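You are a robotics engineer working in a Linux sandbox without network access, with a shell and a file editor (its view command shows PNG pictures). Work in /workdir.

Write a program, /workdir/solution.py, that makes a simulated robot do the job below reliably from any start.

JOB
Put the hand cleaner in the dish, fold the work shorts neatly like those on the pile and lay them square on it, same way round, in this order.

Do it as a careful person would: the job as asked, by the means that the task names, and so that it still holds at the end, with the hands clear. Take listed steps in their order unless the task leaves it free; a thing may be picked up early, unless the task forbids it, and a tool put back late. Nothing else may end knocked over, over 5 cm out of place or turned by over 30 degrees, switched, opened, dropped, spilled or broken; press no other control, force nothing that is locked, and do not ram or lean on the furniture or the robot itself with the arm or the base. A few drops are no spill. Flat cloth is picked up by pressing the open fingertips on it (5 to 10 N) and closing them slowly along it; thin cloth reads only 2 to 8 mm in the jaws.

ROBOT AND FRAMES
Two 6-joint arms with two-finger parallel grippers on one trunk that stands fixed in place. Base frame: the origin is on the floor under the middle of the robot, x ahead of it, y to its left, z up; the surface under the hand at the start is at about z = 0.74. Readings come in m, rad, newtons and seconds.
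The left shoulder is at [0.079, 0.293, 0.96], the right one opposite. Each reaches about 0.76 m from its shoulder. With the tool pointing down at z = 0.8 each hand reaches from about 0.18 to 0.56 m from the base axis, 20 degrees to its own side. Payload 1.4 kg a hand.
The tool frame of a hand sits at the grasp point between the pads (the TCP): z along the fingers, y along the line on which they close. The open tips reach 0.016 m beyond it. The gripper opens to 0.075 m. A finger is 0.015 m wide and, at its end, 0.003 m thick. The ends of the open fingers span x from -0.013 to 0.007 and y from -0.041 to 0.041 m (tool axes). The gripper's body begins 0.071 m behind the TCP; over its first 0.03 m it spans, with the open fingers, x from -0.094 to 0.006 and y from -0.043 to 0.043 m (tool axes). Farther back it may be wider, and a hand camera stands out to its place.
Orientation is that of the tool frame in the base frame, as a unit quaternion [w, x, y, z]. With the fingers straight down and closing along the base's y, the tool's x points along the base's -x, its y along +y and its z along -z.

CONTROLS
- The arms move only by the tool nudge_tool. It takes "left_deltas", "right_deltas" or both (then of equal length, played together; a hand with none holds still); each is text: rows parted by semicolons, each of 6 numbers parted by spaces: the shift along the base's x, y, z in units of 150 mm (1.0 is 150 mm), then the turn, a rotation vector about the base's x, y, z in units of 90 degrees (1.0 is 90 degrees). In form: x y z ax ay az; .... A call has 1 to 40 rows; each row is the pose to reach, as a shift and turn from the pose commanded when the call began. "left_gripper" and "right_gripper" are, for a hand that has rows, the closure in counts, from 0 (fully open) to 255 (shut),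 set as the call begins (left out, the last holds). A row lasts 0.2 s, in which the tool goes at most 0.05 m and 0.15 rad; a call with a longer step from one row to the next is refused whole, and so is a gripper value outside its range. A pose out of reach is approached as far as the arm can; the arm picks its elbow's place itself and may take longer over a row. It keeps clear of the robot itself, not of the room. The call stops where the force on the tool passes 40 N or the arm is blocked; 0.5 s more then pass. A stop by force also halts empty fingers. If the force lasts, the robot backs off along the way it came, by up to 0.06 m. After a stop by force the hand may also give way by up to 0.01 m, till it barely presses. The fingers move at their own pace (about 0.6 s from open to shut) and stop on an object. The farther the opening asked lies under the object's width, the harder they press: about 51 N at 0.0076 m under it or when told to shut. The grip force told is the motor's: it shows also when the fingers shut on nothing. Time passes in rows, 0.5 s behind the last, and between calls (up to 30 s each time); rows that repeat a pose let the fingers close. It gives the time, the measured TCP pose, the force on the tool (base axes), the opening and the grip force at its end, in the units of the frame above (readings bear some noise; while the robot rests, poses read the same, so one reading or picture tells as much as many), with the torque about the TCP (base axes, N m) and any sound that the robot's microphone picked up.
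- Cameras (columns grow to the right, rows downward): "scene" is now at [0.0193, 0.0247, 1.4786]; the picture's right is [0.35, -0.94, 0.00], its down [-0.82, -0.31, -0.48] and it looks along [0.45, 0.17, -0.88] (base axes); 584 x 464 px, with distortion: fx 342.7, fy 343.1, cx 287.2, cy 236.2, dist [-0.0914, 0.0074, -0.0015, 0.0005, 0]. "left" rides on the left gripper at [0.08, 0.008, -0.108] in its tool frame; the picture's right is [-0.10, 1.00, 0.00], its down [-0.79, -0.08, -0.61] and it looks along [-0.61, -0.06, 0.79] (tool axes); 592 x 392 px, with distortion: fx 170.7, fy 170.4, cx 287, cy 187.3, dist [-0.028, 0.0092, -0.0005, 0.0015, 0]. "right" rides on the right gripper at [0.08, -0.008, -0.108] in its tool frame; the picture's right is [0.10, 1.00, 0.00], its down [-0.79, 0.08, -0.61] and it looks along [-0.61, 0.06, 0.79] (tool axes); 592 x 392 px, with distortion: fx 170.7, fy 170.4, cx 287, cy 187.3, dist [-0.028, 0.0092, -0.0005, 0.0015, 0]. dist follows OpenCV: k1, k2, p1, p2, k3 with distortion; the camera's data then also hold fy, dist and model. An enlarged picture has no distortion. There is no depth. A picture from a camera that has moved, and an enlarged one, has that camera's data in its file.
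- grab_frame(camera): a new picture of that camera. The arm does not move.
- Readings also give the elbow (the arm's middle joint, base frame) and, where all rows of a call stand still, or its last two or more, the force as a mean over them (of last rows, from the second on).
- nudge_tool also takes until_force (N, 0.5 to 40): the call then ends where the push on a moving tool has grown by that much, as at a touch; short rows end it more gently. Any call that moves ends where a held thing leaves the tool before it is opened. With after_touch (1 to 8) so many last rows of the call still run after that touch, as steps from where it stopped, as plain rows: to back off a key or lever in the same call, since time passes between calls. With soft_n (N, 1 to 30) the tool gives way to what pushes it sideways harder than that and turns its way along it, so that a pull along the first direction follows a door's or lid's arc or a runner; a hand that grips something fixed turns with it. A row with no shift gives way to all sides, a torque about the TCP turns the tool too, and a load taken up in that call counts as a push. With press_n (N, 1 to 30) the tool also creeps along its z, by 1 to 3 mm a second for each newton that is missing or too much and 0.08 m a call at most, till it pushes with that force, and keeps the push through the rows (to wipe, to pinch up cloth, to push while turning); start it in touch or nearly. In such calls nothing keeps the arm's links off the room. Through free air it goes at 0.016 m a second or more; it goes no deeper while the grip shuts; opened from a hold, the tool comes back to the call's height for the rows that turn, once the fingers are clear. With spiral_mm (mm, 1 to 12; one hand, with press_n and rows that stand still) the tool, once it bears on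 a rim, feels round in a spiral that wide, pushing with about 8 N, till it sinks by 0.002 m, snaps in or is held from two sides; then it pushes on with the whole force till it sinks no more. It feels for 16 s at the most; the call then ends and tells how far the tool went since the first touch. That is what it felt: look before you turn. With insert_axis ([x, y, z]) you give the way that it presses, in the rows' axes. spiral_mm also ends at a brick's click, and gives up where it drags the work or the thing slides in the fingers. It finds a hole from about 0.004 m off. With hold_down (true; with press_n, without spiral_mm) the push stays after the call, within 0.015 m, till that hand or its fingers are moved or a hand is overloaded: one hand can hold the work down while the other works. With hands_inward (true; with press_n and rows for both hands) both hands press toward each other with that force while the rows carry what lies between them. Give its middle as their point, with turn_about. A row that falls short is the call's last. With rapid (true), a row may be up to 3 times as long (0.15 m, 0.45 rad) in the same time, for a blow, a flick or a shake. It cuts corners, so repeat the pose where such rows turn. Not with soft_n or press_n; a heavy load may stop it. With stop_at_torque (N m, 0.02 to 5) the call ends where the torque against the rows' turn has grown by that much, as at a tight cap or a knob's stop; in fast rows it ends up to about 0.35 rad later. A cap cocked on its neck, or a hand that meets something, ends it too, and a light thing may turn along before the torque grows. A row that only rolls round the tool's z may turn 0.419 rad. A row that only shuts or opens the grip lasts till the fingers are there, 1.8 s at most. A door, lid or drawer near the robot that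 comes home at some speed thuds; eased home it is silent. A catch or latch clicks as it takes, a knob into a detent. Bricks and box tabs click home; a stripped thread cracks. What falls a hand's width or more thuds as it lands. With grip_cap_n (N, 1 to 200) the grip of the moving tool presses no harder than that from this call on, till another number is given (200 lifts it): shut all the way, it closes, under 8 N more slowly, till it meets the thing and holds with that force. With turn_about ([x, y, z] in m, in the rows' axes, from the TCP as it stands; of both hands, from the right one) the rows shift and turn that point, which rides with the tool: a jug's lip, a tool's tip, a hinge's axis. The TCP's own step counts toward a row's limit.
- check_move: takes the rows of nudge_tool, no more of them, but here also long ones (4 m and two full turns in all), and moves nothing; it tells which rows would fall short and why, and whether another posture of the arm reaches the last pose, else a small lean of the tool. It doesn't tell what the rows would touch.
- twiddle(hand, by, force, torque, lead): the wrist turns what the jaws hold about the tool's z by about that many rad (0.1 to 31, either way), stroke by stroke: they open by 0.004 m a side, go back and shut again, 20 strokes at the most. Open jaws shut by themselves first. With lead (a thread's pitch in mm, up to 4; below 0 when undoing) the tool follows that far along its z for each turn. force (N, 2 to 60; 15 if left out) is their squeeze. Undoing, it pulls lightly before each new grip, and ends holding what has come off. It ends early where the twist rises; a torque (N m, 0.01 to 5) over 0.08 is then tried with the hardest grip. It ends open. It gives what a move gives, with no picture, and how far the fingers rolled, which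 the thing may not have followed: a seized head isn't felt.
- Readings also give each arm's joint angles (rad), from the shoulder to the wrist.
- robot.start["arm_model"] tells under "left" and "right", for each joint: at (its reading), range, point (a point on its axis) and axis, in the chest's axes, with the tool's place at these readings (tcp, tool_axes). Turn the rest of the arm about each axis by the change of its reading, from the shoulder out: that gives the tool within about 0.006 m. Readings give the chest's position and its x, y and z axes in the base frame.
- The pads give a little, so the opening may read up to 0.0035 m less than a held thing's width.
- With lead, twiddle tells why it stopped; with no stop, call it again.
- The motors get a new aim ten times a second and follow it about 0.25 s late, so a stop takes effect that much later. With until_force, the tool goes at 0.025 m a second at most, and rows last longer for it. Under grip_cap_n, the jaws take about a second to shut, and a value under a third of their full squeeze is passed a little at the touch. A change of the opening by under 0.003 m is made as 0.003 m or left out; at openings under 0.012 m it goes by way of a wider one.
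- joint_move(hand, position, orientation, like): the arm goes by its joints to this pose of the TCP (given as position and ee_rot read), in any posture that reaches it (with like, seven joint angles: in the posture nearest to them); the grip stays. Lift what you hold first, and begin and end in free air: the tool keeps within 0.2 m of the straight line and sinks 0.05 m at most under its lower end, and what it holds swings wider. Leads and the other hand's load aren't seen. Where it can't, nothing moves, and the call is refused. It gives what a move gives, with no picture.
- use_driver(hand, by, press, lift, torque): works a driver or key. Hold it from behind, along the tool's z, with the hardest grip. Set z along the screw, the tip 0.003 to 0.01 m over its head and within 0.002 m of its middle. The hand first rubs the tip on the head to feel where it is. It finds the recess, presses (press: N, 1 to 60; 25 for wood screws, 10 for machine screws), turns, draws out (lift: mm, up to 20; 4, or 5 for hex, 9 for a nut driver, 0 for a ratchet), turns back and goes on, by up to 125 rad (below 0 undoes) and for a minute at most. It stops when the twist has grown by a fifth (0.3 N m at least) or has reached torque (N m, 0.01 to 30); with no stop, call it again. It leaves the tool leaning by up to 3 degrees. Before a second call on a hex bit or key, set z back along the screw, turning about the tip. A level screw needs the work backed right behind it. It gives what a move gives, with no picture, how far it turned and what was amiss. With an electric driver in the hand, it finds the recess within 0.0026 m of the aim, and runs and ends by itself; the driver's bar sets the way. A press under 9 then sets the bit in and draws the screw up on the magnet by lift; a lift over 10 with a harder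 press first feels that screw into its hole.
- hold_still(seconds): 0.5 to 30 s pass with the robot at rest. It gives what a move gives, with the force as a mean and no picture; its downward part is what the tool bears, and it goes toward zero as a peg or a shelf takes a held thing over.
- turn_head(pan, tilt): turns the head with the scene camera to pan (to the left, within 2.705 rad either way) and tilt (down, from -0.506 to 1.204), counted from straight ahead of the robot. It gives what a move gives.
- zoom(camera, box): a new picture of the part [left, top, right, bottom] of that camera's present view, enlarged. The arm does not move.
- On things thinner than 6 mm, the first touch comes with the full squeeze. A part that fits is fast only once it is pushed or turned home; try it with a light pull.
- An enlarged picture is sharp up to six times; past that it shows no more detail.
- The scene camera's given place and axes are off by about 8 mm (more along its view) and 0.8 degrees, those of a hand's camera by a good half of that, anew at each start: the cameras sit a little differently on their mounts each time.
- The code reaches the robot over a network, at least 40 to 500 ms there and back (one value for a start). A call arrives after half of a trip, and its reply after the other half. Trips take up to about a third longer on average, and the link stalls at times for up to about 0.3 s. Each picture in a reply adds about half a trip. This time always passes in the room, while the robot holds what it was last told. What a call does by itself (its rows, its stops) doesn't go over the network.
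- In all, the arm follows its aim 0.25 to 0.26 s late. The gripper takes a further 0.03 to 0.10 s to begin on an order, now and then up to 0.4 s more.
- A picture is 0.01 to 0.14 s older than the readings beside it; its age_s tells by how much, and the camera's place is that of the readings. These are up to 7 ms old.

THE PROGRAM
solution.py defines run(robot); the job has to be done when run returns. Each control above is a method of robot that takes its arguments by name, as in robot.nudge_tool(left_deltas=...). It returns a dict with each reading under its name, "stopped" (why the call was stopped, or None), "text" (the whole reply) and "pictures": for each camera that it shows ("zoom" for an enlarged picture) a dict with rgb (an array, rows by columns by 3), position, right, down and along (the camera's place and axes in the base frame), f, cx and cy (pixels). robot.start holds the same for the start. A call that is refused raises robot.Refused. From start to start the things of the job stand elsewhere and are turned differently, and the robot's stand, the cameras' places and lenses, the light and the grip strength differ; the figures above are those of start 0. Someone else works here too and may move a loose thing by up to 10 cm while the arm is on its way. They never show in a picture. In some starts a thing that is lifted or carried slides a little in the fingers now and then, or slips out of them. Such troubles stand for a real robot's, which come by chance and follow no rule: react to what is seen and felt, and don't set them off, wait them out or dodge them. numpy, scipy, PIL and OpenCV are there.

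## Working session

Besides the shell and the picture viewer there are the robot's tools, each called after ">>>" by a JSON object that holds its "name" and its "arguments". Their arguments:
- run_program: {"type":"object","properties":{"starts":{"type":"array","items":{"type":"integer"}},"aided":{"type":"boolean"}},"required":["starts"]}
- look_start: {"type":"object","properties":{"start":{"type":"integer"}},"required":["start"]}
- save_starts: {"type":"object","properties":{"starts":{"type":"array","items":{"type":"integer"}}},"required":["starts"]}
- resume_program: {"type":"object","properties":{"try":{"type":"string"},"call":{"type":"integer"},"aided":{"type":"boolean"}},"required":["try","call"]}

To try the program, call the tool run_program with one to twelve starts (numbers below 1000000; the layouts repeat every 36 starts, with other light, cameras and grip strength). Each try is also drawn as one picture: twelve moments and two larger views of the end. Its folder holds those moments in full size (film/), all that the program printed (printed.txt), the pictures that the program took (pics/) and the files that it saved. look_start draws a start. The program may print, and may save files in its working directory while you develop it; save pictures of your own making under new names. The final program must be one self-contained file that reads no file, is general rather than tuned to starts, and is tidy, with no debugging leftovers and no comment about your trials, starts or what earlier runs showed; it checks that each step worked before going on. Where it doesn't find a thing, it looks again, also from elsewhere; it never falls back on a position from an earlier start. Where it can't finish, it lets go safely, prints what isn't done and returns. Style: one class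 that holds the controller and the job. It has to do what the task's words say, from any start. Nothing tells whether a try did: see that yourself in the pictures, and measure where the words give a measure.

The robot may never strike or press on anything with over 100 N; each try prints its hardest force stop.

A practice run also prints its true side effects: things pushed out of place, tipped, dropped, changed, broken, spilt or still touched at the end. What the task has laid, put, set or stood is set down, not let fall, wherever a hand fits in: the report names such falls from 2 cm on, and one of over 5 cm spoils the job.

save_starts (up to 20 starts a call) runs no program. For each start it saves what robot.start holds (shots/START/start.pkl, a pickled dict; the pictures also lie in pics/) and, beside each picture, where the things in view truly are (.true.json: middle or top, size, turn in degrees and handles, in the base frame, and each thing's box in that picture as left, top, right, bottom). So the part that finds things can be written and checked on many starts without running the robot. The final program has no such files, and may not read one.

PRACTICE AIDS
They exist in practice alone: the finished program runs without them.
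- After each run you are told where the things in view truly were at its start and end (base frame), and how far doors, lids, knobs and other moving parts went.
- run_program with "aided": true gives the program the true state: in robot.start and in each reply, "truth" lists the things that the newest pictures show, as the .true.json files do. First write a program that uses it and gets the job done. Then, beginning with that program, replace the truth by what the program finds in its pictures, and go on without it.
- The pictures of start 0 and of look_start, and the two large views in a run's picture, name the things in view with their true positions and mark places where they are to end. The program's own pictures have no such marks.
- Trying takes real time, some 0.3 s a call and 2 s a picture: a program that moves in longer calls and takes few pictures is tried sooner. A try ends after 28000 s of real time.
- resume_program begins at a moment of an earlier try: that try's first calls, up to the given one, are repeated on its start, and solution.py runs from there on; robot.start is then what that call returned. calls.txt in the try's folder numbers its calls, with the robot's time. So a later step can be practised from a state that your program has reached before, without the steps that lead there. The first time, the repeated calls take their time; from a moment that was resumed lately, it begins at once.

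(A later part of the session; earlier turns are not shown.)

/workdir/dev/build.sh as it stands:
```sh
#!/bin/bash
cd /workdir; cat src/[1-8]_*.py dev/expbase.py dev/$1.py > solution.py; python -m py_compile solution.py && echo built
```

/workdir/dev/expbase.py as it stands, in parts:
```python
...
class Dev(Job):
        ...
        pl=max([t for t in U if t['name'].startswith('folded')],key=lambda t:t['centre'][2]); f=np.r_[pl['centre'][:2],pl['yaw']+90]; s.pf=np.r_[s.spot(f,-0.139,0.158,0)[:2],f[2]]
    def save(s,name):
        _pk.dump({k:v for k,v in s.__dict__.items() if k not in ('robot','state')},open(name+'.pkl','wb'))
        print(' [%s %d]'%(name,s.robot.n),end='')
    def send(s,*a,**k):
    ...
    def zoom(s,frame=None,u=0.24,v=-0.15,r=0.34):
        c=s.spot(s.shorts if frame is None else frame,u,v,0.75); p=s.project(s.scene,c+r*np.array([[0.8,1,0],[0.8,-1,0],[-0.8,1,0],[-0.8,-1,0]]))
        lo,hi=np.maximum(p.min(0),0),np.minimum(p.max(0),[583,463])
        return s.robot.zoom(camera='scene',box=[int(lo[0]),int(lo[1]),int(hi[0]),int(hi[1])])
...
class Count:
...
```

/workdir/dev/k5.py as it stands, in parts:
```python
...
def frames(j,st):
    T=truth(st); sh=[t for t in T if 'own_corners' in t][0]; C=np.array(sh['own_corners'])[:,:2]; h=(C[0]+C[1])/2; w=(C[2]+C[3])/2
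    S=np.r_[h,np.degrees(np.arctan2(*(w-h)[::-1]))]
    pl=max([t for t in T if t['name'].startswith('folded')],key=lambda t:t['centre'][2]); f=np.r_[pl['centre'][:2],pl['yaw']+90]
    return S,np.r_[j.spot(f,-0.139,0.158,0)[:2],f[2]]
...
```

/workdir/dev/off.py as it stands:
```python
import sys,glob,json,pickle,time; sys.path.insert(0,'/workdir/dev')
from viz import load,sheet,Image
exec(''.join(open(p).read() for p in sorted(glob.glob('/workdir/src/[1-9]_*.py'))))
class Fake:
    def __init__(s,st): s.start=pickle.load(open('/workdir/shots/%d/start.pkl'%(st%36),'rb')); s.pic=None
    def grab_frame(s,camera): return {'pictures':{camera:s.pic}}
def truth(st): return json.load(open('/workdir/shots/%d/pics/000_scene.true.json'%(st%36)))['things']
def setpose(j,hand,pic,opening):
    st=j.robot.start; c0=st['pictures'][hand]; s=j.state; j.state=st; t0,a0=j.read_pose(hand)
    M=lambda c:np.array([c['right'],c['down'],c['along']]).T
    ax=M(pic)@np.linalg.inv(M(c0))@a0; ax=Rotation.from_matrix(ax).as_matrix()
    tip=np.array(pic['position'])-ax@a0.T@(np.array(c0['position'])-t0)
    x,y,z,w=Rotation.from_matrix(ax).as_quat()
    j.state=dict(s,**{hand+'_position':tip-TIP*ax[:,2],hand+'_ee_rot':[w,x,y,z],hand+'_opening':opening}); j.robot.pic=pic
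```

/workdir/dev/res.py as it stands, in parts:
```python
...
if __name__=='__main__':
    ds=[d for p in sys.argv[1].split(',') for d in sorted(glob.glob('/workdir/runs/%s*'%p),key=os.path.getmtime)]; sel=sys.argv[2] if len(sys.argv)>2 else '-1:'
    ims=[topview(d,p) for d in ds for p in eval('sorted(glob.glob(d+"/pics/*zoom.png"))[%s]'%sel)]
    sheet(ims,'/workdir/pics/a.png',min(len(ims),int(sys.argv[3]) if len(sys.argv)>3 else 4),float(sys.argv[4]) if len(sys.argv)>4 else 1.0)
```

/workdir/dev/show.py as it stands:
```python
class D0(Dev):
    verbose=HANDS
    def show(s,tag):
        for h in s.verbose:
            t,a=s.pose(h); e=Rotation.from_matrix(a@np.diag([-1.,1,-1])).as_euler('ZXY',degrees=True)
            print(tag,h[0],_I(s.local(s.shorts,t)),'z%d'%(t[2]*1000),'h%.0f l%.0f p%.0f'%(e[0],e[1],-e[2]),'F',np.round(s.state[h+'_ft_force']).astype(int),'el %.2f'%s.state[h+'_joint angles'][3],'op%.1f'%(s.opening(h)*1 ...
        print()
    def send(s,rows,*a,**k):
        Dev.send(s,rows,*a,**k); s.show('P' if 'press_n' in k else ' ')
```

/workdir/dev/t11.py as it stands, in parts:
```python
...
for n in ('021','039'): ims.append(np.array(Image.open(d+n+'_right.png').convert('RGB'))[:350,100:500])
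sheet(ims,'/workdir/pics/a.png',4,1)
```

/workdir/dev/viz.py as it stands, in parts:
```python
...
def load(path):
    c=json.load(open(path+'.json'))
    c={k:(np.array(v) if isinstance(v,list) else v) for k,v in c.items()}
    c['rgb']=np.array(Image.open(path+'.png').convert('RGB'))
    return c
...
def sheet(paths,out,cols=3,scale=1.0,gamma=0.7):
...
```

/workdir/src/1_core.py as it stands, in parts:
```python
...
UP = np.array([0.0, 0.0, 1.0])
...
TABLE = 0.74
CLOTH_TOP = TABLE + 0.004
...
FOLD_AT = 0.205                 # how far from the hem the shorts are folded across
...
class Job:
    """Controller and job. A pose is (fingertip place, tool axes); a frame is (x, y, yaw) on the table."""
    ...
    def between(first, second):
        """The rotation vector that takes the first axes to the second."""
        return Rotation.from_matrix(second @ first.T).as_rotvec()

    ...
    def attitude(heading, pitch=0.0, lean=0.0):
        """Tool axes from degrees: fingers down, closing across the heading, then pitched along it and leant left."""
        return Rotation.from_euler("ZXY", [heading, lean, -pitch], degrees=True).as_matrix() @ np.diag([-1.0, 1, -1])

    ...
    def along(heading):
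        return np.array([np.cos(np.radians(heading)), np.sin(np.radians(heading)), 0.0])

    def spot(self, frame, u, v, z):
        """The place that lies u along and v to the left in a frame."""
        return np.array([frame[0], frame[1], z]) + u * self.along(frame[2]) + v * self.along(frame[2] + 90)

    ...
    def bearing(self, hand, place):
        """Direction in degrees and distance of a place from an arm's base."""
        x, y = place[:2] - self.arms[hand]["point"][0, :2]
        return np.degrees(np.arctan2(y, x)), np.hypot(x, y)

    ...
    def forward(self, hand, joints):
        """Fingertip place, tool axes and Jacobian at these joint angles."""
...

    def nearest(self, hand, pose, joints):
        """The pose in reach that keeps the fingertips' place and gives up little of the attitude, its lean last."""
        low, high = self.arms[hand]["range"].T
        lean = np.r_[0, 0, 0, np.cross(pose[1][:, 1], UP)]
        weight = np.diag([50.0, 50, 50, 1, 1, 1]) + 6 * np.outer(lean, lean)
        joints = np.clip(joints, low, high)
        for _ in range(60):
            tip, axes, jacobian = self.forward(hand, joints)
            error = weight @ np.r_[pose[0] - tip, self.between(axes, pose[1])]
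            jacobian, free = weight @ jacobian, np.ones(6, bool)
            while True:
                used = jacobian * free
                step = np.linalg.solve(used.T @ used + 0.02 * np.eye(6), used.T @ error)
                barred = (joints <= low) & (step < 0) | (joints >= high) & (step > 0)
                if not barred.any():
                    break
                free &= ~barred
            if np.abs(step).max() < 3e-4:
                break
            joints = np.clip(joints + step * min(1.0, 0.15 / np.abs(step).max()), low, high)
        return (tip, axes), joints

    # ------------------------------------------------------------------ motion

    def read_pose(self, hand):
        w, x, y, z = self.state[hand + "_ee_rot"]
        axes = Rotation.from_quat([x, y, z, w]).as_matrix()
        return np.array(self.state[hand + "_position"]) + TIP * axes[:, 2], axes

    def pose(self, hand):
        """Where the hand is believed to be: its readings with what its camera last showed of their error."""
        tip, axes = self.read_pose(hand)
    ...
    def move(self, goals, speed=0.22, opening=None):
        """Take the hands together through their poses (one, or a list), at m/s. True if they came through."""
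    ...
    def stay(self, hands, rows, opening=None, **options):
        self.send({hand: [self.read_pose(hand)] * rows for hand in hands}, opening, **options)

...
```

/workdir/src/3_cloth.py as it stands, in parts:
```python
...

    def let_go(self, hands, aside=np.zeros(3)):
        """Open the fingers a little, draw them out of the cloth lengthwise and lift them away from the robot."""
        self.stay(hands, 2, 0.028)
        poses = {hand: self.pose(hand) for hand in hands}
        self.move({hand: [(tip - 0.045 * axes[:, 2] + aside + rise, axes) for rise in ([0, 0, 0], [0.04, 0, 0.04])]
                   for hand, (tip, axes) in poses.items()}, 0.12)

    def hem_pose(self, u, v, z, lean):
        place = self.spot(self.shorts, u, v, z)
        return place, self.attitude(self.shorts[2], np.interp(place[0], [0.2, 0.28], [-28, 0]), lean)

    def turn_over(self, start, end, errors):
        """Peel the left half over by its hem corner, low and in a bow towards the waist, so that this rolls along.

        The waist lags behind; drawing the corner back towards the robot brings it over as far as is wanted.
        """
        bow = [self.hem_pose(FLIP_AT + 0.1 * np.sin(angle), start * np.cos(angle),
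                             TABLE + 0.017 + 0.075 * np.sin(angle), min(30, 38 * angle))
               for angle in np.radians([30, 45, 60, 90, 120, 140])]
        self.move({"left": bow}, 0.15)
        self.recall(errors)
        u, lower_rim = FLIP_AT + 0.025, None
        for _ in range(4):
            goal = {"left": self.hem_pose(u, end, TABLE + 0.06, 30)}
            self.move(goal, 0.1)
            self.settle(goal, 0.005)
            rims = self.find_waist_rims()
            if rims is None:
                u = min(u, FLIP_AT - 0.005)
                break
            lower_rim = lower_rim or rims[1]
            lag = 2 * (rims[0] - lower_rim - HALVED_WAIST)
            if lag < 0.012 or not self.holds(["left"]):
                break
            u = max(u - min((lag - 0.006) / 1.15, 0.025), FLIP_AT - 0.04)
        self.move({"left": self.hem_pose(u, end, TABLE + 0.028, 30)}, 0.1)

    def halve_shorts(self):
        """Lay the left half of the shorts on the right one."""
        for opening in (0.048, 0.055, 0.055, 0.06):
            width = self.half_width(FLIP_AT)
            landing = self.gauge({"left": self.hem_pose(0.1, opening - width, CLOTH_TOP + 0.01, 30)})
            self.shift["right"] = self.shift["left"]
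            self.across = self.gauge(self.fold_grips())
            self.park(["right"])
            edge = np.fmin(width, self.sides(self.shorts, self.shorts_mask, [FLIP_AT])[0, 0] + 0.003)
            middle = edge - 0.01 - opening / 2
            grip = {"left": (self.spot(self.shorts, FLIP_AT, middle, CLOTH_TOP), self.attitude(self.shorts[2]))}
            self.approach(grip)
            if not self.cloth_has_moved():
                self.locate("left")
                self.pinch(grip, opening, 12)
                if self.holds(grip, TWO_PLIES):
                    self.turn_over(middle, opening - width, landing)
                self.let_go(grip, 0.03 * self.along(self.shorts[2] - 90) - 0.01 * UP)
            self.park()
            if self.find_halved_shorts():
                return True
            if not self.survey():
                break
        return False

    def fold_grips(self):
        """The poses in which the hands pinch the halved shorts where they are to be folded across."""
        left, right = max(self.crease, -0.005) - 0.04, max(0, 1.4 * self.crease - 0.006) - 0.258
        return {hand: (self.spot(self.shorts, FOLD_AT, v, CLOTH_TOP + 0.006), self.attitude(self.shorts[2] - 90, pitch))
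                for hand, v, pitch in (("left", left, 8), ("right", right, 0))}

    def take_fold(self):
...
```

```bash
cd /workdir; python - <<'E'
import re
p='src/1_core.py'; s=open(p).read()
a=s.index('    def nearest('); b=s.index('    # ------------------------------------------------------------------ motion')
s=s[:a]+'''    def nearest(self, hand, pose, joints):
        """The pose in reach that keeps the fingertips' place and gives up least of the attitude, and its joints."""
        low, high = self.arms[hand]["range"].T
        weight = np.array([50.0, 50, 50, 1, 1, 1])

        def errors(joints):
            tip, axes, jacobian = self.forward(hand, joints)
            return weight * np.r_[pose[0] - tip, self.between(axes, pose[1])], weight[:, None] * jacobian

        joints, damping = np.clip(joints, low, high), 0.02
        error, jacobian = errors(joints)
        for _ in range(80):
            free = np.ones(6, bool)
            while True:
                used = jacobian * free
                step = np.linalg.solve(used.T @ used + damping * np.eye(6), used.T @ error)
                barred = (joints <= low) & (step < 0) | (joints >= high) & (step > 0)
                if not barred.any():
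                    break
                free &= ~barred
            if np.abs(step).max() < 3e-4:
                break
            tried = np.clip(joints + step * min(1.0, 0.15 / np.abs(step).max()), low, high)
            found = errors(tried)
            if found[0] @ found[0] < error @ error + 1e-3:
                joints, (error, jacobian) = tried, found
            else:
                damping *= 4
        return self.forward(hand, joints)[:2], joints

'''+s[b:]
open(p,'w').write(s)
E
cat > dev/k6.py <<'E'
from off import *
from k5 import frames
def eul(a):
    e=Rotation.from_matrix(a@np.diag([-1.,1,-1])).as_euler('ZXY',degrees=True); return 'h%.0f l%.0f p%.0f'%(e[0],e[1],-e[2])
def ref(j,hand,pose,q):
    low,high=j.arms[hand]['range'].T
    def f(q):
        t,a,_=j.forward(hand,q); return np.r_[50*(pose[0]-t),j.between(a,pose[1])]
    r=optimize.least_squares(f,np.clip(q,low+1e-6,high-1e-6),bounds=(low,high)); return r.x
if __name__=='__main__':
  print(Job(Fake(0)).arms['left']['range'])
  for st in [4,10,0,12,13,31,32,5,20,29,17,28,25,3,35]:
    j=Job(Fake(st)); S,P=frames(j,st); j.shorts=S
    o='%2d '%st
    for hand,pose in (('left',j.hem_pose(0.07,-0.262,0.768,30)),('left',j.hem_pose(0.04,-0.262,0.768,30)),('right',j.fold_grips()['right'])):
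        q0=np.array([0,0.5,1.4,1.0,1.57,0]); t=time.time(); (tp,a),q=j.nearest(hand,pose,q0); t=time.time()-t
        qr=ref(j,hand,pose,q); 
        o+='| %s d%.2f want %s got %s e%.0f dq%.2f %dms '%(pose[0][:2].round(2),j.bearing(hand,pose[0])[1],eul(pose[1]),eul(a),1000*np.linalg.norm(tp-pose[0]),np.abs(q-qr).max(),t*1000)
        if hand=='left' and pose[0][0]<9: o+=str(q.round(1)[[2,3,4]])
    print(o)
E
cd dev; python k6.py
```

```text
[[-2.49309  2.92942]
 [-1.44589  1.96949]
 [ 0.7      2.75   ]
 [-1.44589  1.44589]
 [ 0.12491  3.01669]
 [-1.96949  1.96949]]
 4 | [0.36 0.08] d0.37 want h3 l30 p-0 got h3 l30 p0 e0 dq0.00 2ms [1.  1.4 1.9]| [0.33 0.08] d0.35 want h3 l30 p-0 got h3 l30 p0 e0 dq0.00 2ms [1.2 1.3 1.9]| [0.5  0.09] d0.59 want h-87 l0 p-0 got h-76 l9 p-7 e0 dq0.00 3ms 
10 | [0.37 0.07] d0.38 want h4 l30 p0 got h4 l30 p0 e0 dq0.00 3ms [0.9 1.4 1.9]| [0.34 0.06] d0.36 want h4 l30 p0 got h4 l30 p0 e0 dq0.00 2ms [1.1 1.4 1.9]| [0.5  0.08] d0.58 want h-86 l0 p-0 got h-77 l8 p-6 e0 dq0.00 3ms 
 0 | [0.35 0.07] d0.37 want h4 l30 p0 got h4 l30 p0 e0 dq0.00 2ms [1.  1.4 1.9]| [0.32 0.06] d0.35 want h4 l30 p0 got h4 l30 p0 e0 dq0.00 2ms [1.2 1.3 1.9]| [0.49 0.08] d0.57 want h-86 l0 p-0 got h-76 l5 p-5 e0 dq0.00 3ms 
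12 | [0.34 0.07] d0.36 want h3 l30 p-0 got h3 l30 p0 e0 dq0.00 2ms [1.1 1.4 1.9]| [0.31 0.07] d0.34 want h3 l30 p-0 got h3 l30 p0 e0 dq0.00 2ms [1.3 1.3 1.9]| [0.48 0.08] d0.56 want h-87 l0 p-0 got h-76 l3 p-5 e0 dq0.00 3ms 
13 | [0.28 0.07] d0.32 want h5 l30 p-0 got h5 l30 p0 e0 dq0.00 2ms [1.4 1.3 1.9]| [0.25 0.06] d0.30 want h5 l30 p-9 got h5 l30 p-9 e0 dq0.00 1ms [1.4 1.3 1.7]| [0.42 0.08] d0.52 want h-85 l0 p-0 got h-72 l-2 p-4 e0 dq0.00 3ms 
31 | [0.28 0.07] d0.32 want h5 l30 p-1 got h5 l30 p-1 e0 dq0.00 2ms [1.4 1.3 1.8]| [0.25 0.06] d0.30 want h5 l30 p-11 got h5 l30 p-11 e0 dq0.00 2ms [1.4 1.3 1.7]| [0.41 0.08] d0.52 want h-85 l0 p-0 got h-71 l-2 p-4 e0 dq0.00 4ms 
32 | [0.26 0.02] d0.35 want h3 l30 p-6 got h3 l30 p-6 e0 dq0.00 3ms [1.1 1.4 1.8]| [0.23 0.02] d0.33 want h3 l30 p-16 got h4 l28 p-15 e0 dq0.00 2ms [1.2 1.4 1.6]| [0.4  0.03] d0.47 want h-87 l0 p-0 got h-75 l-2 p-4 e0 dq0.00 3ms 
 5 | [ 0.33 -0.03] d0.43 want h8 l30 p-0 got h8 l21 p5 e0 dq0.00 3ms [0.8 1.4 1.8]| [ 0.3  -0.03] d0.41 want h8 l30 p-0 got h8 l22 p4 e0 dq0.00 2ms [0.8 1.4 1.8]| [ 0.46 -0.01] d0.50 want h-82 l0 p-0 got h-82 l-0 p-0 e0 dq0.00 2ms 
20 | [ 0.26 -0.03] d0.39 want h3 l30 p-6 got h4 l24 p-3 e0 dq0.00 2ms [0.9 1.4 1.7]| [ 0.23 -0.03] d0.37 want h3 l30 p-16 got h6 l22 p-12 e0 dq0.00 2ms [1.  1.4 1.6]| [ 0.4  -0.02] d0.44 want h-87 l0 p-0 got h-80 l-1 p-3 e0 dq0.00 3ms 
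29 | [ 0.26 -0.08] d0.43 want h3 l30 p-6 got h5 l17 p0 e0 dq0.00 3ms [0.7 1.4 1.7]| [ 0.23 -0.08] d0.42 want h3 l30 p-16 got h8 l16 p-10 e0 dq0.00 2ms [0.8 1.4 1.5]| [ 0.4  -0.07] d0.41 want h-87 l0 p-0 got h-85 l-0 p-1 e0 dq0.00 3ms 
17 | [ 0.31 -0.13] d0.50 want h3 l30 p-0 got h30 l-1 p54 e12 dq0.86 5ms [0.7 1.4 2.5]| [ 0.28 -0.13] d0.49 want h3 l30 p-0 got h41 l3 p30 e7 dq0.78 4ms [0.7 1.4 2. ]| [ 0.45 -0.12] d0.43 want h-87 l0 p-0 got h-87 l-0 p-0 e0 dq0.00 2ms 
28 | [ 0.31 -0.13] d0.50 want h3 l30 p-0 got h30 l-1 p54 e12 dq0.86 5ms [0.7 1.4 2.5]| [ 0.28 -0.13] d0.49 want h3 l30 p-0 got h41 l3 p30 e7 dq0.78 4ms [0.7 1.4 2. ]| [ 0.45 -0.12] d0.43 want h-87 l0 p-0 got h-87 l-0 p-0 e0 dq0.00 3ms 
25 | [ 0.36 -0.08] d0.49 want h3 l30 p0 got h41 l3 p42 e7 dq0.89 4ms [0.7 1.4 2.3]| [ 0.33 -0.08] d0.47 want h3 l30 p0 got h33 l12 p27 e5 dq0.59 3ms [0.7 1.4 2. ]| [ 0.5  -0.07] d0.49 want h-87 l0 p-0 got h-87 l0 p-0 e0 dq0.00 3ms 
 3 | [ 0.31 -0.03] d0.42 want h3 l30 p-0 got h3 l23 p4 e0 dq0.00 2ms [0.8 1.4 1.8]| [ 0.28 -0.03] d0.40 want h3 l30 p-0 got h3 l24 p3 e0 dq0.00 2ms [0.9 1.4 1.8]| [ 0.45 -0.02] d0.48 want h-87 l0 p-0 got h-83 l-1 p-2 e0 dq0.00 3ms 
35 | [ 0.36 -0.03] d0.45 want h3 l30 p-0 got h19 l20 p18 e3 dq0.29 3ms [0.7 1.4 2. ]| [ 0.33 -0.03] d0.43 want h3 l30 p-0 got h3 l21 p6 e0 dq0.00 2ms [0.7 1.4 1.9]| [ 0.5  -0.02] d0.52 want h-87 l0 p-0 got h-85 l-0 p-1 e0 dq0.00 3ms 
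```

```bash
cd /workdir; python - <<'E'
p='src/1_core.py'; s=open(p).read()
a=s.index('    def nearest('); b=s.index('    # ------------------------------------------------------------------ motion')
s=s[:a]+'''    def nearest(self, hand, pose, joints):
        """The pose in reach that keeps the fingertips' place and gives up least of the attitude, and its joints."""
        low, high = self.arms[hand]["range"].T
        weight = np.array([50.0, 50, 50, 1, 1, 1])

        def errors(joints):
            tip, axes, _ = self.forward(hand, joints)
            return weight * np.r_[tip - pose[0], self.between(pose[1], axes)]

        joints = optimize.least_squares(errors, np.clip(joints, low + 0.01, high - 0.01),
                                        lambda joints: weight[:, None] * self.forward(hand, joints)[2],
                                        (low, high), ftol=1e-5, xtol=1e-4, max_nfev=100).x
        return self.forward(hand, joints)[:2], joints

'''+s[b:]
open(p,'w').write(s)
E
cd dev; python k6.py
```

```text
[[-2.49309  2.92942]
 [-1.44589  1.96949]
 [ 0.7      2.75   ]
 [-1.44589  1.44589]
 [ 0.12491  3.01669]
 [-1.96949  1.96949]]
 4 | [0.36 0.08] d0.37 want h3 l30 p-0 got h3 l30 p0 e0 dq0.00 8ms [1.  1.4 1.9]| [0.33 0.08] d0.35 want h3 l30 p-0 got h3 l30 p0 e0 dq0.00 5ms [1.2 1.3 1.9]| [0.5  0.09] d0.59 want h-87 l0 p-0 got h-76 l9 p-7 e0 dq0.00 8ms 
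10 | [0.37 0.07] d0.38 want h4 l30 p0 got h4 l30 p0 e0 dq0.00 9ms [0.9 1.4 1.9]| [0.34 0.06] d0.36 want h4 l30 p0 got h4 l30 p0 e0 dq0.00 7ms [1.1 1.4 1.9]| [0.5  0.08] d0.58 want h-86 l0 p-0 got h-77 l8 p-6 e0 dq0.00 6ms 
 0 | [0.35 0.07] d0.37 want h4 l30 p0 got h4 l30 p0 e0 dq0.00 8ms [1.  1.4 1.9]| [0.32 0.06] d0.35 want h4 l30 p0 got h4 l30 p0 e0 dq0.00 5ms [1.2 1.3 1.9]| [0.49 0.08] d0.57 want h-86 l0 p-0 got h-76 l5 p-5 e0 dq0.00 6ms 
12 | [0.34 0.07] d0.36 want h3 l30 p-0 got h3 l30 p0 e0 dq0.00 7ms [1.1 1.4 1.9]| [0.31 0.07] d0.34 want h3 l30 p-0 got h3 l30 p0 e0 dq0.00 5ms [1.3 1.3 1.9]| [0.48 0.08] d0.56 want h-87 l0 p-0 got h-76 l3 p-5 e0 dq0.00 7ms 
13 | [0.28 0.07] d0.32 want h5 l30 p-0 got h5 l30 p0 e0 dq0.00 5ms [1.4 1.3 1.9]| [0.25 0.06] d0.30 want h5 l30 p-9 got h5 l30 p-9 e0 dq0.00 5ms [1.4 1.3 1.7]| [0.42 0.08] d0.52 want h-85 l0 p-0 got h-72 l-2 p-4 e0 dq0.00 6ms 
31 | [0.28 0.07] d0.32 want h5 l30 p-1 got h5 l30 p-1 e0 dq0.00 5ms [1.4 1.3 1.8]| [0.25 0.06] d0.30 want h5 l30 p-11 got h5 l30 p-11 e0 dq0.00 6ms [1.4 1.3 1.7]| [0.41 0.08] d0.52 want h-85 l0 p-0 got h-71 l-2 p-4 e0 dq0.00 6ms 
32 | [0.26 0.02] d0.35 want h3 l30 p-6 got h3 l30 p-6 e0 dq0.00 5ms [1.1 1.4 1.8]| [0.23 0.02] d0.33 want h3 l30 p-16 got h4 l28 p-15 e0 dq0.00 6ms [1.2 1.4 1.6]| [0.4  0.03] d0.47 want h-87 l0 p-0 got h-75 l-2 p-4 e0 dq0.00 4ms 
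 5 | [ 0.33 -0.03] d0.43 want h8 l30 p-0 got h8 l21 p5 e0 dq0.00 8ms [0.8 1.4 1.8]| [ 0.3  -0.03] d0.41 want h8 l30 p-0 got h8 l22 p4 e0 dq0.00 7ms [0.8 1.4 1.8]| [ 0.46 -0.01] d0.50 want h-82 l0 p-0 got h-82 l-0 p-0 e0 dq0.00 5ms 
20 | [ 0.26 -0.03] d0.39 want h3 l30 p-6 got h4 l24 p-3 e0 dq0.00 7ms [0.9 1.4 1.7]| [ 0.23 -0.03] d0.37 want h3 l30 p-16 got h6 l22 p-12 e0 dq0.00 6ms [1.  1.4 1.6]| [ 0.4  -0.02] d0.44 want h-87 l0 p-0 got h-80 l-1 p-3 e0 dq0.00 5ms 
29 | [ 0.26 -0.08] d0.43 want h3 l30 p-6 got h5 l17 p0 e0 dq0.00 7ms [0.7 1.4 1.7]| [ 0.23 -0.08] d0.42 want h3 l30 p-16 got h8 l16 p-10 e0 dq0.00 6ms [0.8 1.4 1.5]| [ 0.4  -0.07] d0.41 want h-87 l0 p-0 got h-85 l-0 p-1 e0 dq0.00 5ms 
17 | [ 0.31 -0.13] d0.50 want h3 l30 p-0 got h4 l6 p12 e1 dq0.00 8ms [0.7 1.2 1.8]| [ 0.28 -0.13] d0.49 want h3 l30 p-0 got h5 l8 p10 e1 dq0.00 6ms [0.7 1.3 1.8]| [ 0.45 -0.12] d0.43 want h-87 l0 p-0 got h-87 l-0 p0 e0 dq0.00 4ms 
28 | [ 0.31 -0.13] d0.50 want h3 l30 p-0 got h4 l6 p12 e1 dq0.00 6ms [0.7 1.2 1.8]| [ 0.28 -0.13] d0.49 want h3 l30 p-0 got h5 l8 p10 e1 dq0.00 5ms [0.7 1.3 1.8]| [ 0.45 -0.12] d0.43 want h-87 l0 p-0 got h-87 l-0 p0 e0 dq0.00 3ms 
25 | [ 0.36 -0.08] d0.49 want h3 l30 p0 got h4 l11 p13 e1 dq0.00 8ms [0.7 1.3 1.9]| [ 0.33 -0.08] d0.47 want h3 l30 p0 got h4 l13 p10 e1 dq0.00 7ms [0.7 1.3 1.8]| [ 0.5  -0.07] d0.49 want h-87 l0 p-0 got h-87 l0 p-0 e0 dq0.00 6ms 
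 3 | [ 0.31 -0.03] d0.42 want h3 l30 p-0 got h3 l23 p4 e0 dq0.00 8ms [0.8 1.4 1.8]| [ 0.28 -0.03] d0.40 want h3 l30 p-0 got h3 l24 p3 e0 dq0.00 9ms [0.9 1.4 1.8]| [ 0.45 -0.02] d0.48 want h-87 l0 p-0 got h-83 l-1 p-2 e0 dq0.00 5ms 
35 | [ 0.36 -0.03] d0.45 want h3 l30 p-0 got h4 l19 p8 e0 dq0.00 7ms [0.7 1.4 1.9]| [ 0.33 -0.03] d0.43 want h3 l30 p-0 got h3 l21 p6 e0 dq0.00 8ms [0.7 1.4 1.9]| [ 0.5  -0.02] d0.52 want h-87 l0 p-0 got h-85 l-0 p-1 e0 dq0.00 6ms 
```

```bash
cd /workdir; cat > dev/k7.py <<'E'
from k6 import *
j=Job(Fake(0))
for x in (0.22,0.25,0.28,0.33,0.38):
    o='x%.2f '%x
    for y in (0.07,0.02,-0.03,-0.08,-0.13,-0.18,-0.21):
        pitch=np.interp(x,[0.2,0.28],[-28,0]); q=np.array([0,0.5,1.4,1.0,1.57,0]); best=None
        for lean in range(-30,41,2):
            pose=(np.array([x,y,0.765]),j.attitude(3,pitch,lean)); (t,a),q=j.nearest('left',pose,q)
            if np.linalg.norm(j.between(a,pose[1]))<0.02: best=lean
        o+='| y%.2f d%.2f %s '%(y,j.bearing('left',pose[0])[1],best)
    print(o)
E
cd dev; python k7.py
```

```text
x0.22 | y0.07 d0.28 36 | y0.02 d0.32 28 | y-0.03 d0.37 20 | y-0.08 d0.41 12 | y-0.13 d0.46 2 | y-0.18 d0.51 -10 | y-0.21 d0.53 -16 
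x0.25 | y0.07 d0.30 38 | y0.02 d0.34 30 | y-0.03 d0.38 22 | y-0.08 d0.42 14 | y-0.13 d0.47 4 | y-0.18 d0.52 -8 | y-0.21 d0.54 -14 
x0.28 | y0.07 d0.32 40 | y0.02 d0.36 32 | y-0.03 d0.40 24 | y-0.08 d0.44 16 | y-0.13 d0.48 4 | y-0.18 d0.53 -6 | y-0.21 d0.56 -12 
x0.33 | y0.07 d0.35 36 | y0.02 d0.39 28 | y-0.03 d0.43 18 | y-0.08 d0.47 8 | y-0.13 d0.51 -2 | y-0.18 d0.55 -14 | y-0.21 d0.58 -20 
x0.38 | y0.07 d0.39 30 | y0.02 d0.43 20 | y-0.03 d0.46 10 | y-0.08 d0.50 -2 | y-0.13 d0.54 -12 | y-0.18 d0.58 -22 | y-0.21 d0.60 -28 
```

```bash
cd /workdir; python - <<'E'
p='src/3_cloth.py'; s=open(p).read()
s=s.replace('''    def hem_pose(self, u, v, z, lean):
        place = self.spot(self.shorts, u, v, z)
        return place, self.attitude(self.shorts[2], np.interp(place[0], [0.2, 0.28], [-28, 0]), lean)
''','''    def hem_pose(self, u, v, z, lean=30):
        """A pose of the left hand over the leg: its camera clear of the robot, and leant as far as reach allows."""
        place = self.spot(self.shorts, u, v, z)
        lean = min(lean, np.interp(self.bearing("left", place)[1], [0.35, 0.58], [30, -21]))
        return place, self.attitude(self.shorts[2], np.interp(place[0], [0.2, 0.3], [-30, 0]), lean)
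''')
s=s.replace('''self.hem_pose(u, end, TABLE + 0.06, 30)''','''self.hem_pose(u, end, TABLE + 0.06)''')
s=s.replace('''        self.move({"left": self.hem_pose(u, end, TABLE + 0.028, 30)}, 0.1)
''','''        self.move({"left": self.hem_pose(u, end, TABLE + 0.028)}, 0.1)
        self.smooth_hem(u, end)

    def smooth_hem(self, u, v):
        """Open the fingers and draw them off low and outwards, which unrolls the edge that they held."""
        self.stay(["left"], 2, 0.022)
        self.move({"left": [self.hem_pose(u, v - 0.01, TABLE + 0.022), self.hem_pose(u, v - 0.05, TABLE + 0.022, 10),
                            self.hem_pose(u, v - 0.07, TABLE + 0.05, 10), self.hem_pose(u + 0.05, v - 0.06, 0.85, 0)]}, 0.08)
''')
s=s.replace('''                    self.turn_over(middle, opening - width, landing)
                self.let_go(grip, 0.03 * self.along(self.shorts[2] - 90) - 0.01 * UP)
''','''                    self.turn_over(middle, opening - width, landing)
                else:
                    self.let_go(grip)
''')
s=s.replace("self.hem_pose(0.1, opening - width, CLOTH_TOP + 0.01, 30)","self.hem_pose(0.1, opening - width, CLOTH_TOP + 0.01)")
s=s.replace('''    def let_go(self, hands, aside=np.zeros(3)):''','''    def let_go(self, hands):''').replace("0.045 * axes[:, 2] + aside + rise","0.045 * axes[:, 2] + rise")
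s=s.replace('''        return {hand: (self.spot(self.shorts, FOLD_AT, v, CLOTH_TOP + 0.006), self.attitude(self.shorts[2] - 90, pitch))
                for hand, v, pitch in (("left", left, 8), ("right", right, 0))}
''','''        left, right = (self.spot(self.shorts, FOLD_AT, v, CLOTH_TOP + 0.006) for v in (left, right))
        stretch = np.interp(self.bearing("right", right)[1], [0.53, 0.59], [0, -28])
        return {"left": (left, self.attitude(self.shorts[2] - 90, 8)),
                "right": (right, self.attitude(self.shorts[2] - 90, stretch))}
''')
open(p,'w').write(s)
E
cat dev/show.py > dev/e10.py; cat >> dev/e10.py <<'E'
class D(D0):
    verbose=['left']
    on=False
    def send(s,rows,*a,**k):
        (D0 if s.on else Dev).send(s,rows,*a,**k)
    def shot(s):
        s.robot.zoom(camera='left',box=[167,90,407,250])
    def pinch(s,*a):
        Dev.pinch(s,*a); s.shot()
    def smooth_hem(s,u,v):
        s.on=True; s.show('end'); s.shot(); s.stay(["left"], 2, 0.022); s.shot()
        s.move({"left": [s.hem_pose(u, v - 0.01, TABLE + 0.022), s.hem_pose(u, v - 0.03, TABLE + 0.022, 10)]},0.08); s.shot()
        s.move({"left": [s.hem_pose(u, v - 0.05, TABLE + 0.022, 10)]},0.08); s.shot()
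        s.move({"left": [s.hem_pose(u, v - 0.07, TABLE + 0.05, 10), s.hem_pose(u + 0.05, v - 0.06, 0.85, 0)]}, 0.08); s.on=False
def run(robot):
    T=robot.start['truth']
    import glob
    c=[t for t in T if 'own_corners' in t][0]['centre']; d=[t for t in T if 'dish' in t['name']][0]['centre']
    def far(p):
        j=_pk.load(open(p,'rb')); return np.abs(j['dish'][:2]-d[:2]).sum()
    s=D(Count(robot),load=min(glob.glob('/workdir/runs/040_*/jar.pkl'),key=far)); print(s.layout); s.halve_shorts()
E
dev/build.sh e10; grep -h "jar [0-9]" runs/040_*/printed.txt | cut -c1-40
```

```text
built
layout 10 jar True; [jar 26] new7; pinch
layout 20 jar True; [jar 25] new0; pinch
layout 28 jar True; [jar 26] new0; pinch
layout 29 jar True; [jar 29] new0; pinch
layout 4 jar True; [jar 30] new8; pinch 
layout 5 jar True; [jar 26] new0; pinch 
```

>>> {"name": "resume_program", "arguments": {"try": "040_start29", "call": 29, "aided": true}}

```text
start 29: the program crashed; ended at 41 s after 0 calls; force stops 0; side effects: none; picture: runs/043_start29/film.png
truly, at the start (base frame, m): hand cleaner middle [0.314, -0.305, 0.798], turned -86.0 degrees; dish top [0.666, -0.213, 0.744], turned -82.0 degrees; blue work shorts middle [0.418, 0.19, 0.743], its own corners (two of the hem, then the upper outer ends) [[0.164, 0.494, 0.746], [0.197, -0.139, 0.746], [0.67, 0.004, 0.747], [0.649, 0.397, 0.751]], the middle of its top edge [0.66, 0.202, 0.742], 100% lying open; folded blue shorts middle [0.321, -0.348, 0.764], turned -84.0 degrees; folded blue shorts middle [0.303, -0.349, 0.748], turned -87.0 degrees; dish middle [0.666, -0.213, 0.75], turned -82.0 degrees
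truly, at the end (base frame, m): hand cleaner middle [0.667, -0.215, 0.77], turned -26.0 degrees; dish top [0.666, -0.213, 0.744], turned -82.0 degrees; blue work shorts middle [0.418, 0.19, 0.743], its own corners (two of the hem, then the upper outer ends) [[0.164, 0.494, 0.746], [0.197, -0.139, 0.746], [0.67, 0.004, 0.747], [0.649, 0.397, 0.751]], the middle of its top edge [0.66, 0.202, 0.742], 100% lying open
Traceback (most recent call last):
  File "solution.py", line 1050, in run
    c=[t for t in T if 'own_corners' in t][0]['centre']; d=[t for t in T if 'dish' in t['name']][0]['centre']
                                                           ~~~~~~~~~~~~~~~~~~~~~~~~~~~~~~~~~~~~~~~~^^^^^^^^^^
KeyError: 'centre'
```

```bash
cd /workdir; python - <<'E'
p='dev/expbase.py'; s=open(p).read()
s=s.replace("""    def save(s,name):
""","""    def save(s,name):
        open(name+'.stamp','w').write(_js.dumps(list(s.state['left_joint angles'])+list(s.state['right_joint angles'])+list(s.state['left_ft_force'])+[s.state['time_s']/100]))
""")
s+='''
def resumed(robot,cls):
    import glob
    r=robot.start; me=np.array(list(r['left_joint angles'])+list(r['right_joint angles'])+list(r['left_ft_force'])+[r['time_s']/100]); w=np.r_[np.ones(14),0.002,0.002,0.002,1]
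    p=min(glob.glob('/workdir/runs/*/*.stamp'),key=lambda p:np.abs(w*(np.array(_js.load(open(p)))-me)).sum())
    print('from',p[14:-6],end=';'); return cls(Count(robot),load=p[:-6]+'.pkl')
'''
open(p,'w').write(s)
p='dev/e10.py'; s=open(p).read()
s=s.replace("""d=[t for t in T if 'dish' in t['name']][0]['centre']""","""d=[t for t in T if 'dish' in t['name'] and 'centre' in t][0]['centre']""")
open(p,'w').write(s)
E
dev/build.sh e10
```

```text
built
```

>>> {"name": "resume_program", "arguments": {"try": "040_start29", "call": 29, "aided": true}}

```text
start 29: the program crashed; ended at 41 s after 0 calls; force stops 0; side effects: none; picture: runs/044_start29/film.png
truly, at the start (base frame, m): hand cleaner middle [0.314, -0.305, 0.798], turned -86.0 degrees; dish top [0.666, -0.213, 0.744], turned -82.0 degrees; blue work shorts middle [0.418, 0.19, 0.743], its own corners (two of the hem, then the upper outer ends) [[0.164, 0.494, 0.746], [0.197, -0.139, 0.746], [0.67, 0.004, 0.747], [0.649, 0.397, 0.751]], the middle of its top edge [0.66, 0.202, 0.742], 100% lying open; folded blue shorts middle [0.321, -0.348, 0.764], turned -84.0 degrees; folded blue shorts middle [0.303, -0.349, 0.748], turned -87.0 degrees; dish middle [0.666, -0.213, 0.75], turned -82.0 degrees
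truly, at the end (base frame, m): hand cleaner middle [0.667, -0.215, 0.77], turned -26.0 degrees; dish top [0.666, -0.213, 0.744], turned -82.0 degrees; blue work shorts middle [0.418, 0.19, 0.743], its own corners (two of the hem, then the upper outer ends) [[0.164, 0.494, 0.746], [0.197, -0.139, 0.746], [0.67, 0.004, 0.747], [0.649, 0.397, 0.751]], the middle of its top edge [0.66, 0.202, 0.742], 100% lying open
Traceback (most recent call last):
  File "solution.py", line 1057, in run
    c=[t for t in T if 'own_corners' in t][0]['centre']; d=[t for t in T if 'dish' in t['name'] and 'centre' in t][0]['centre']
                                                           ~~~~~~~~~~~~~~~~~~~~~~~~~~~~~~~~~~~~~~~~~~~~~~~~~~~~~~~^^^
IndexError: list index out of range
```

>>> {"name": "resume_program", "arguments": {"try": "040_start28", "call": 26, "aided": true}}

```text
start 28: the program crashed; ended at 33 s after 0 calls; force stops 0; side effects: none; picture: runs/045_start28/film.png
truly, at the start (base frame, m): hand cleaner middle [0.365, -0.35, 0.798], turned -90.0 degrees; blue work shorts middle [0.468, 0.14, 0.743], its own corners (two of the hem, then the upper outer ends) [[0.214, 0.444, 0.746], [0.247, -0.189, 0.746], [0.72, -0.046, 0.747], [0.699, 0.347, 0.751]], the middle of its top edge [0.71, 0.152, 0.742], 100% lying open; folded blue shorts middle [0.369, -0.394, 0.764], turned -89.0 degrees; folded blue shorts middle [0.349, -0.397, 0.748], turned -91.0 degrees; dish middle [0.629, -0.354, 0.75], turned -67.0 degrees
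truly, at the end (base frame, m): hand cleaner middle [0.632, -0.357, 0.77], turned -60.0 degrees; dish top [0.629, -0.354, 0.744], turned -67.0 degrees; blue work shorts middle [0.468, 0.14, 0.743], its own corners (two of the hem, then the upper outer ends) [[0.214, 0.444, 0.746], [0.247, -0.189, 0.746], [0.72, -0.046, 0.747], [0.699, 0.347, 0.751]], the middle of its top edge [0.71, 0.152, 0.742], 100% lying open; folded blue shorts middle [0.369, -0.394, 0.764], turned -89.0 degrees
Traceback (most recent call last):
  File "solution.py", line 1057, in run
    c=[t for t in T if 'own_corners' in t][0]['centre']; d=[t for t in T if 'dish' in t['name'] and 'centre' in t][0]['centre']
                                                           ~~~~~~~~~~~~~~~~~~~~~~~~~~~~~~~~~~~~~~~~~~~~~~~~~~~~~~~^^^
IndexError: list index out of range
```

```bash
cd /workdir; python - <<'E'
p='dev/e10.py'; s=open(p).read()
a=s.index("    c=[t for t in T"); b=s.index("    s=D(Count")
s=s[:a]+'''    c=np.array([t for t in T if 'own_corners' in t][0]['own_corners'])[:2,:2].mean(0)
    far=lambda p:np.abs(_pk.load(open(p,'rb'))['shorts'][:2]-c).sum()
'''+s[b:]
open(p,'w').write(s)
E
dev/build.sh e10; tail -8 solution.py
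```

```text
built
        s.move({"left": [s.hem_pose(u, v - 0.05, TABLE + 0.022, 10)]},0.08); s.shot()
        s.move({"left": [s.hem_pose(u, v - 0.07, TABLE + 0.05, 10), s.hem_pose(u + 0.05, v - 0.06, 0.85, 0)]}, 0.08); s.on=False
def run(robot):
    T=robot.start['truth']
    import glob
    c=np.array([t for t in T if 'own_corners' in t][0]['own_corners'])[:2,:2].mean(0)
    far=lambda p:np.abs(_pk.load(open(p,'rb'))['shorts'][:2]-c).sum()
    s=D(Count(robot),load=min(glob.glob('/workdir/runs/040_*/jar.pkl'),key=far)); print(s.layout); s.halve_shorts()
```

>>> {"name": "resume_program", "arguments": {"try": "040_start29", "call": 29, "aided": true}}

```text
start 29: the program ran to its end; ended at 97 s after 37 calls; force stops 0; side effects: none; picture: runs/046_start29/film.png
truly, at the start (base frame, m): hand cleaner middle [0.314, -0.305, 0.798], turned -86.0 degrees; dish top [0.666, -0.213, 0.744], turned -82.0 degrees; blue work shorts middle [0.418, 0.19, 0.743], its own corners (two of the hem, then the upper outer ends) [[0.164, 0.494, 0.746], [0.197, -0.139, 0.746], [0.67, 0.004, 0.747], [0.649, 0.397, 0.751]], the middle of its top edge [0.66, 0.202, 0.742], 100% lying open; folded blue shorts middle [0.321, -0.348, 0.764], turned -84.0 degrees; folded blue shorts middle [0.303, -0.349, 0.748], turned -87.0 degrees; dish middle [0.666, -0.213, 0.75], turned -82.0 degrees
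truly, at the end (base frame, m): hand cleaner middle [0.667, -0.215, 0.77], turned -26.0 degrees; dish top [0.666, -0.213, 0.744], turned -82.0 degrees; blue work shorts middle [0.419, 0.044, 0.746], its own corners (two of the hem, then the upper outer ends) [[0.215, -0.063, 0.762], [0.193, -0.14, 0.742], [0.661, 0.012, 0.743], [0.665, 0.014, 0.756]], the middle of its top edge [0.643, 0.202, 0.757], 51% lying open
29
 new0; pinch 3.8; rims 9 -187 u95; rims -3 -193 u85;end l 86 -268 z771 h3 l10 p-8 F [0 0 1] el 0.80 op3.8 | 
  l 85 -269 z770 h3 l9 p-8 F [0 0 1] el 0.80 op21.8 | 
  l 85 -291 z762 h2 l5 p-8 F [ 1 -2  1] el 0.79 op21.8 | 
  l 85 -311 z762 h2 l1 p-7 F [-4  8  1] el 0.75 op21.8 | 
  l 129 -326 z833 h3 l-7 p-1 F [-4  5 -3] el 0.70 op21.8 | 

 HALF hem 27 75 waist 4 2 top 0.776 slid -10 -1 1.3 seen yaw err -1.7; crease -8; [half 37]
```

```bash
cd /workdir/dev; cat > zs.py <<'E'
import sys,glob,os; from viz import *
ds=[d for p in sys.argv[1].split(',') for d in sorted(glob.glob('/workdir/runs/%s*'%p),key=os.path.getmtime)]
ps=[p for d in ds for p in eval('sorted(glob.glob(d+"/pics/*zoom.png"))[%s]'%sys.argv[2])]
w=int(sys.argv[4]) if len(sys.argv)>4 else 560
ims=[]
for p in ps:
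    i=(255*(np.array(Image.open(p).convert('RGB'))/255.)**0.7).astype(np.uint8); f=min(w/i.shape[1],0.8*w/i.shape[0]); i=cv2.resize(i,None,fx=f,fy=f,interpolation=cv2.INTER_AREA); cv2.putText(i,p.split('/')[-3],(4,14),0,0.5,(255,0,0),1); ims.append(i)
sheet(ims,'/workdir/pics/a.png',min(len(ims),int(sys.argv[3])))
E
python zs.py 046 : 3
```

```text
(no output)
```

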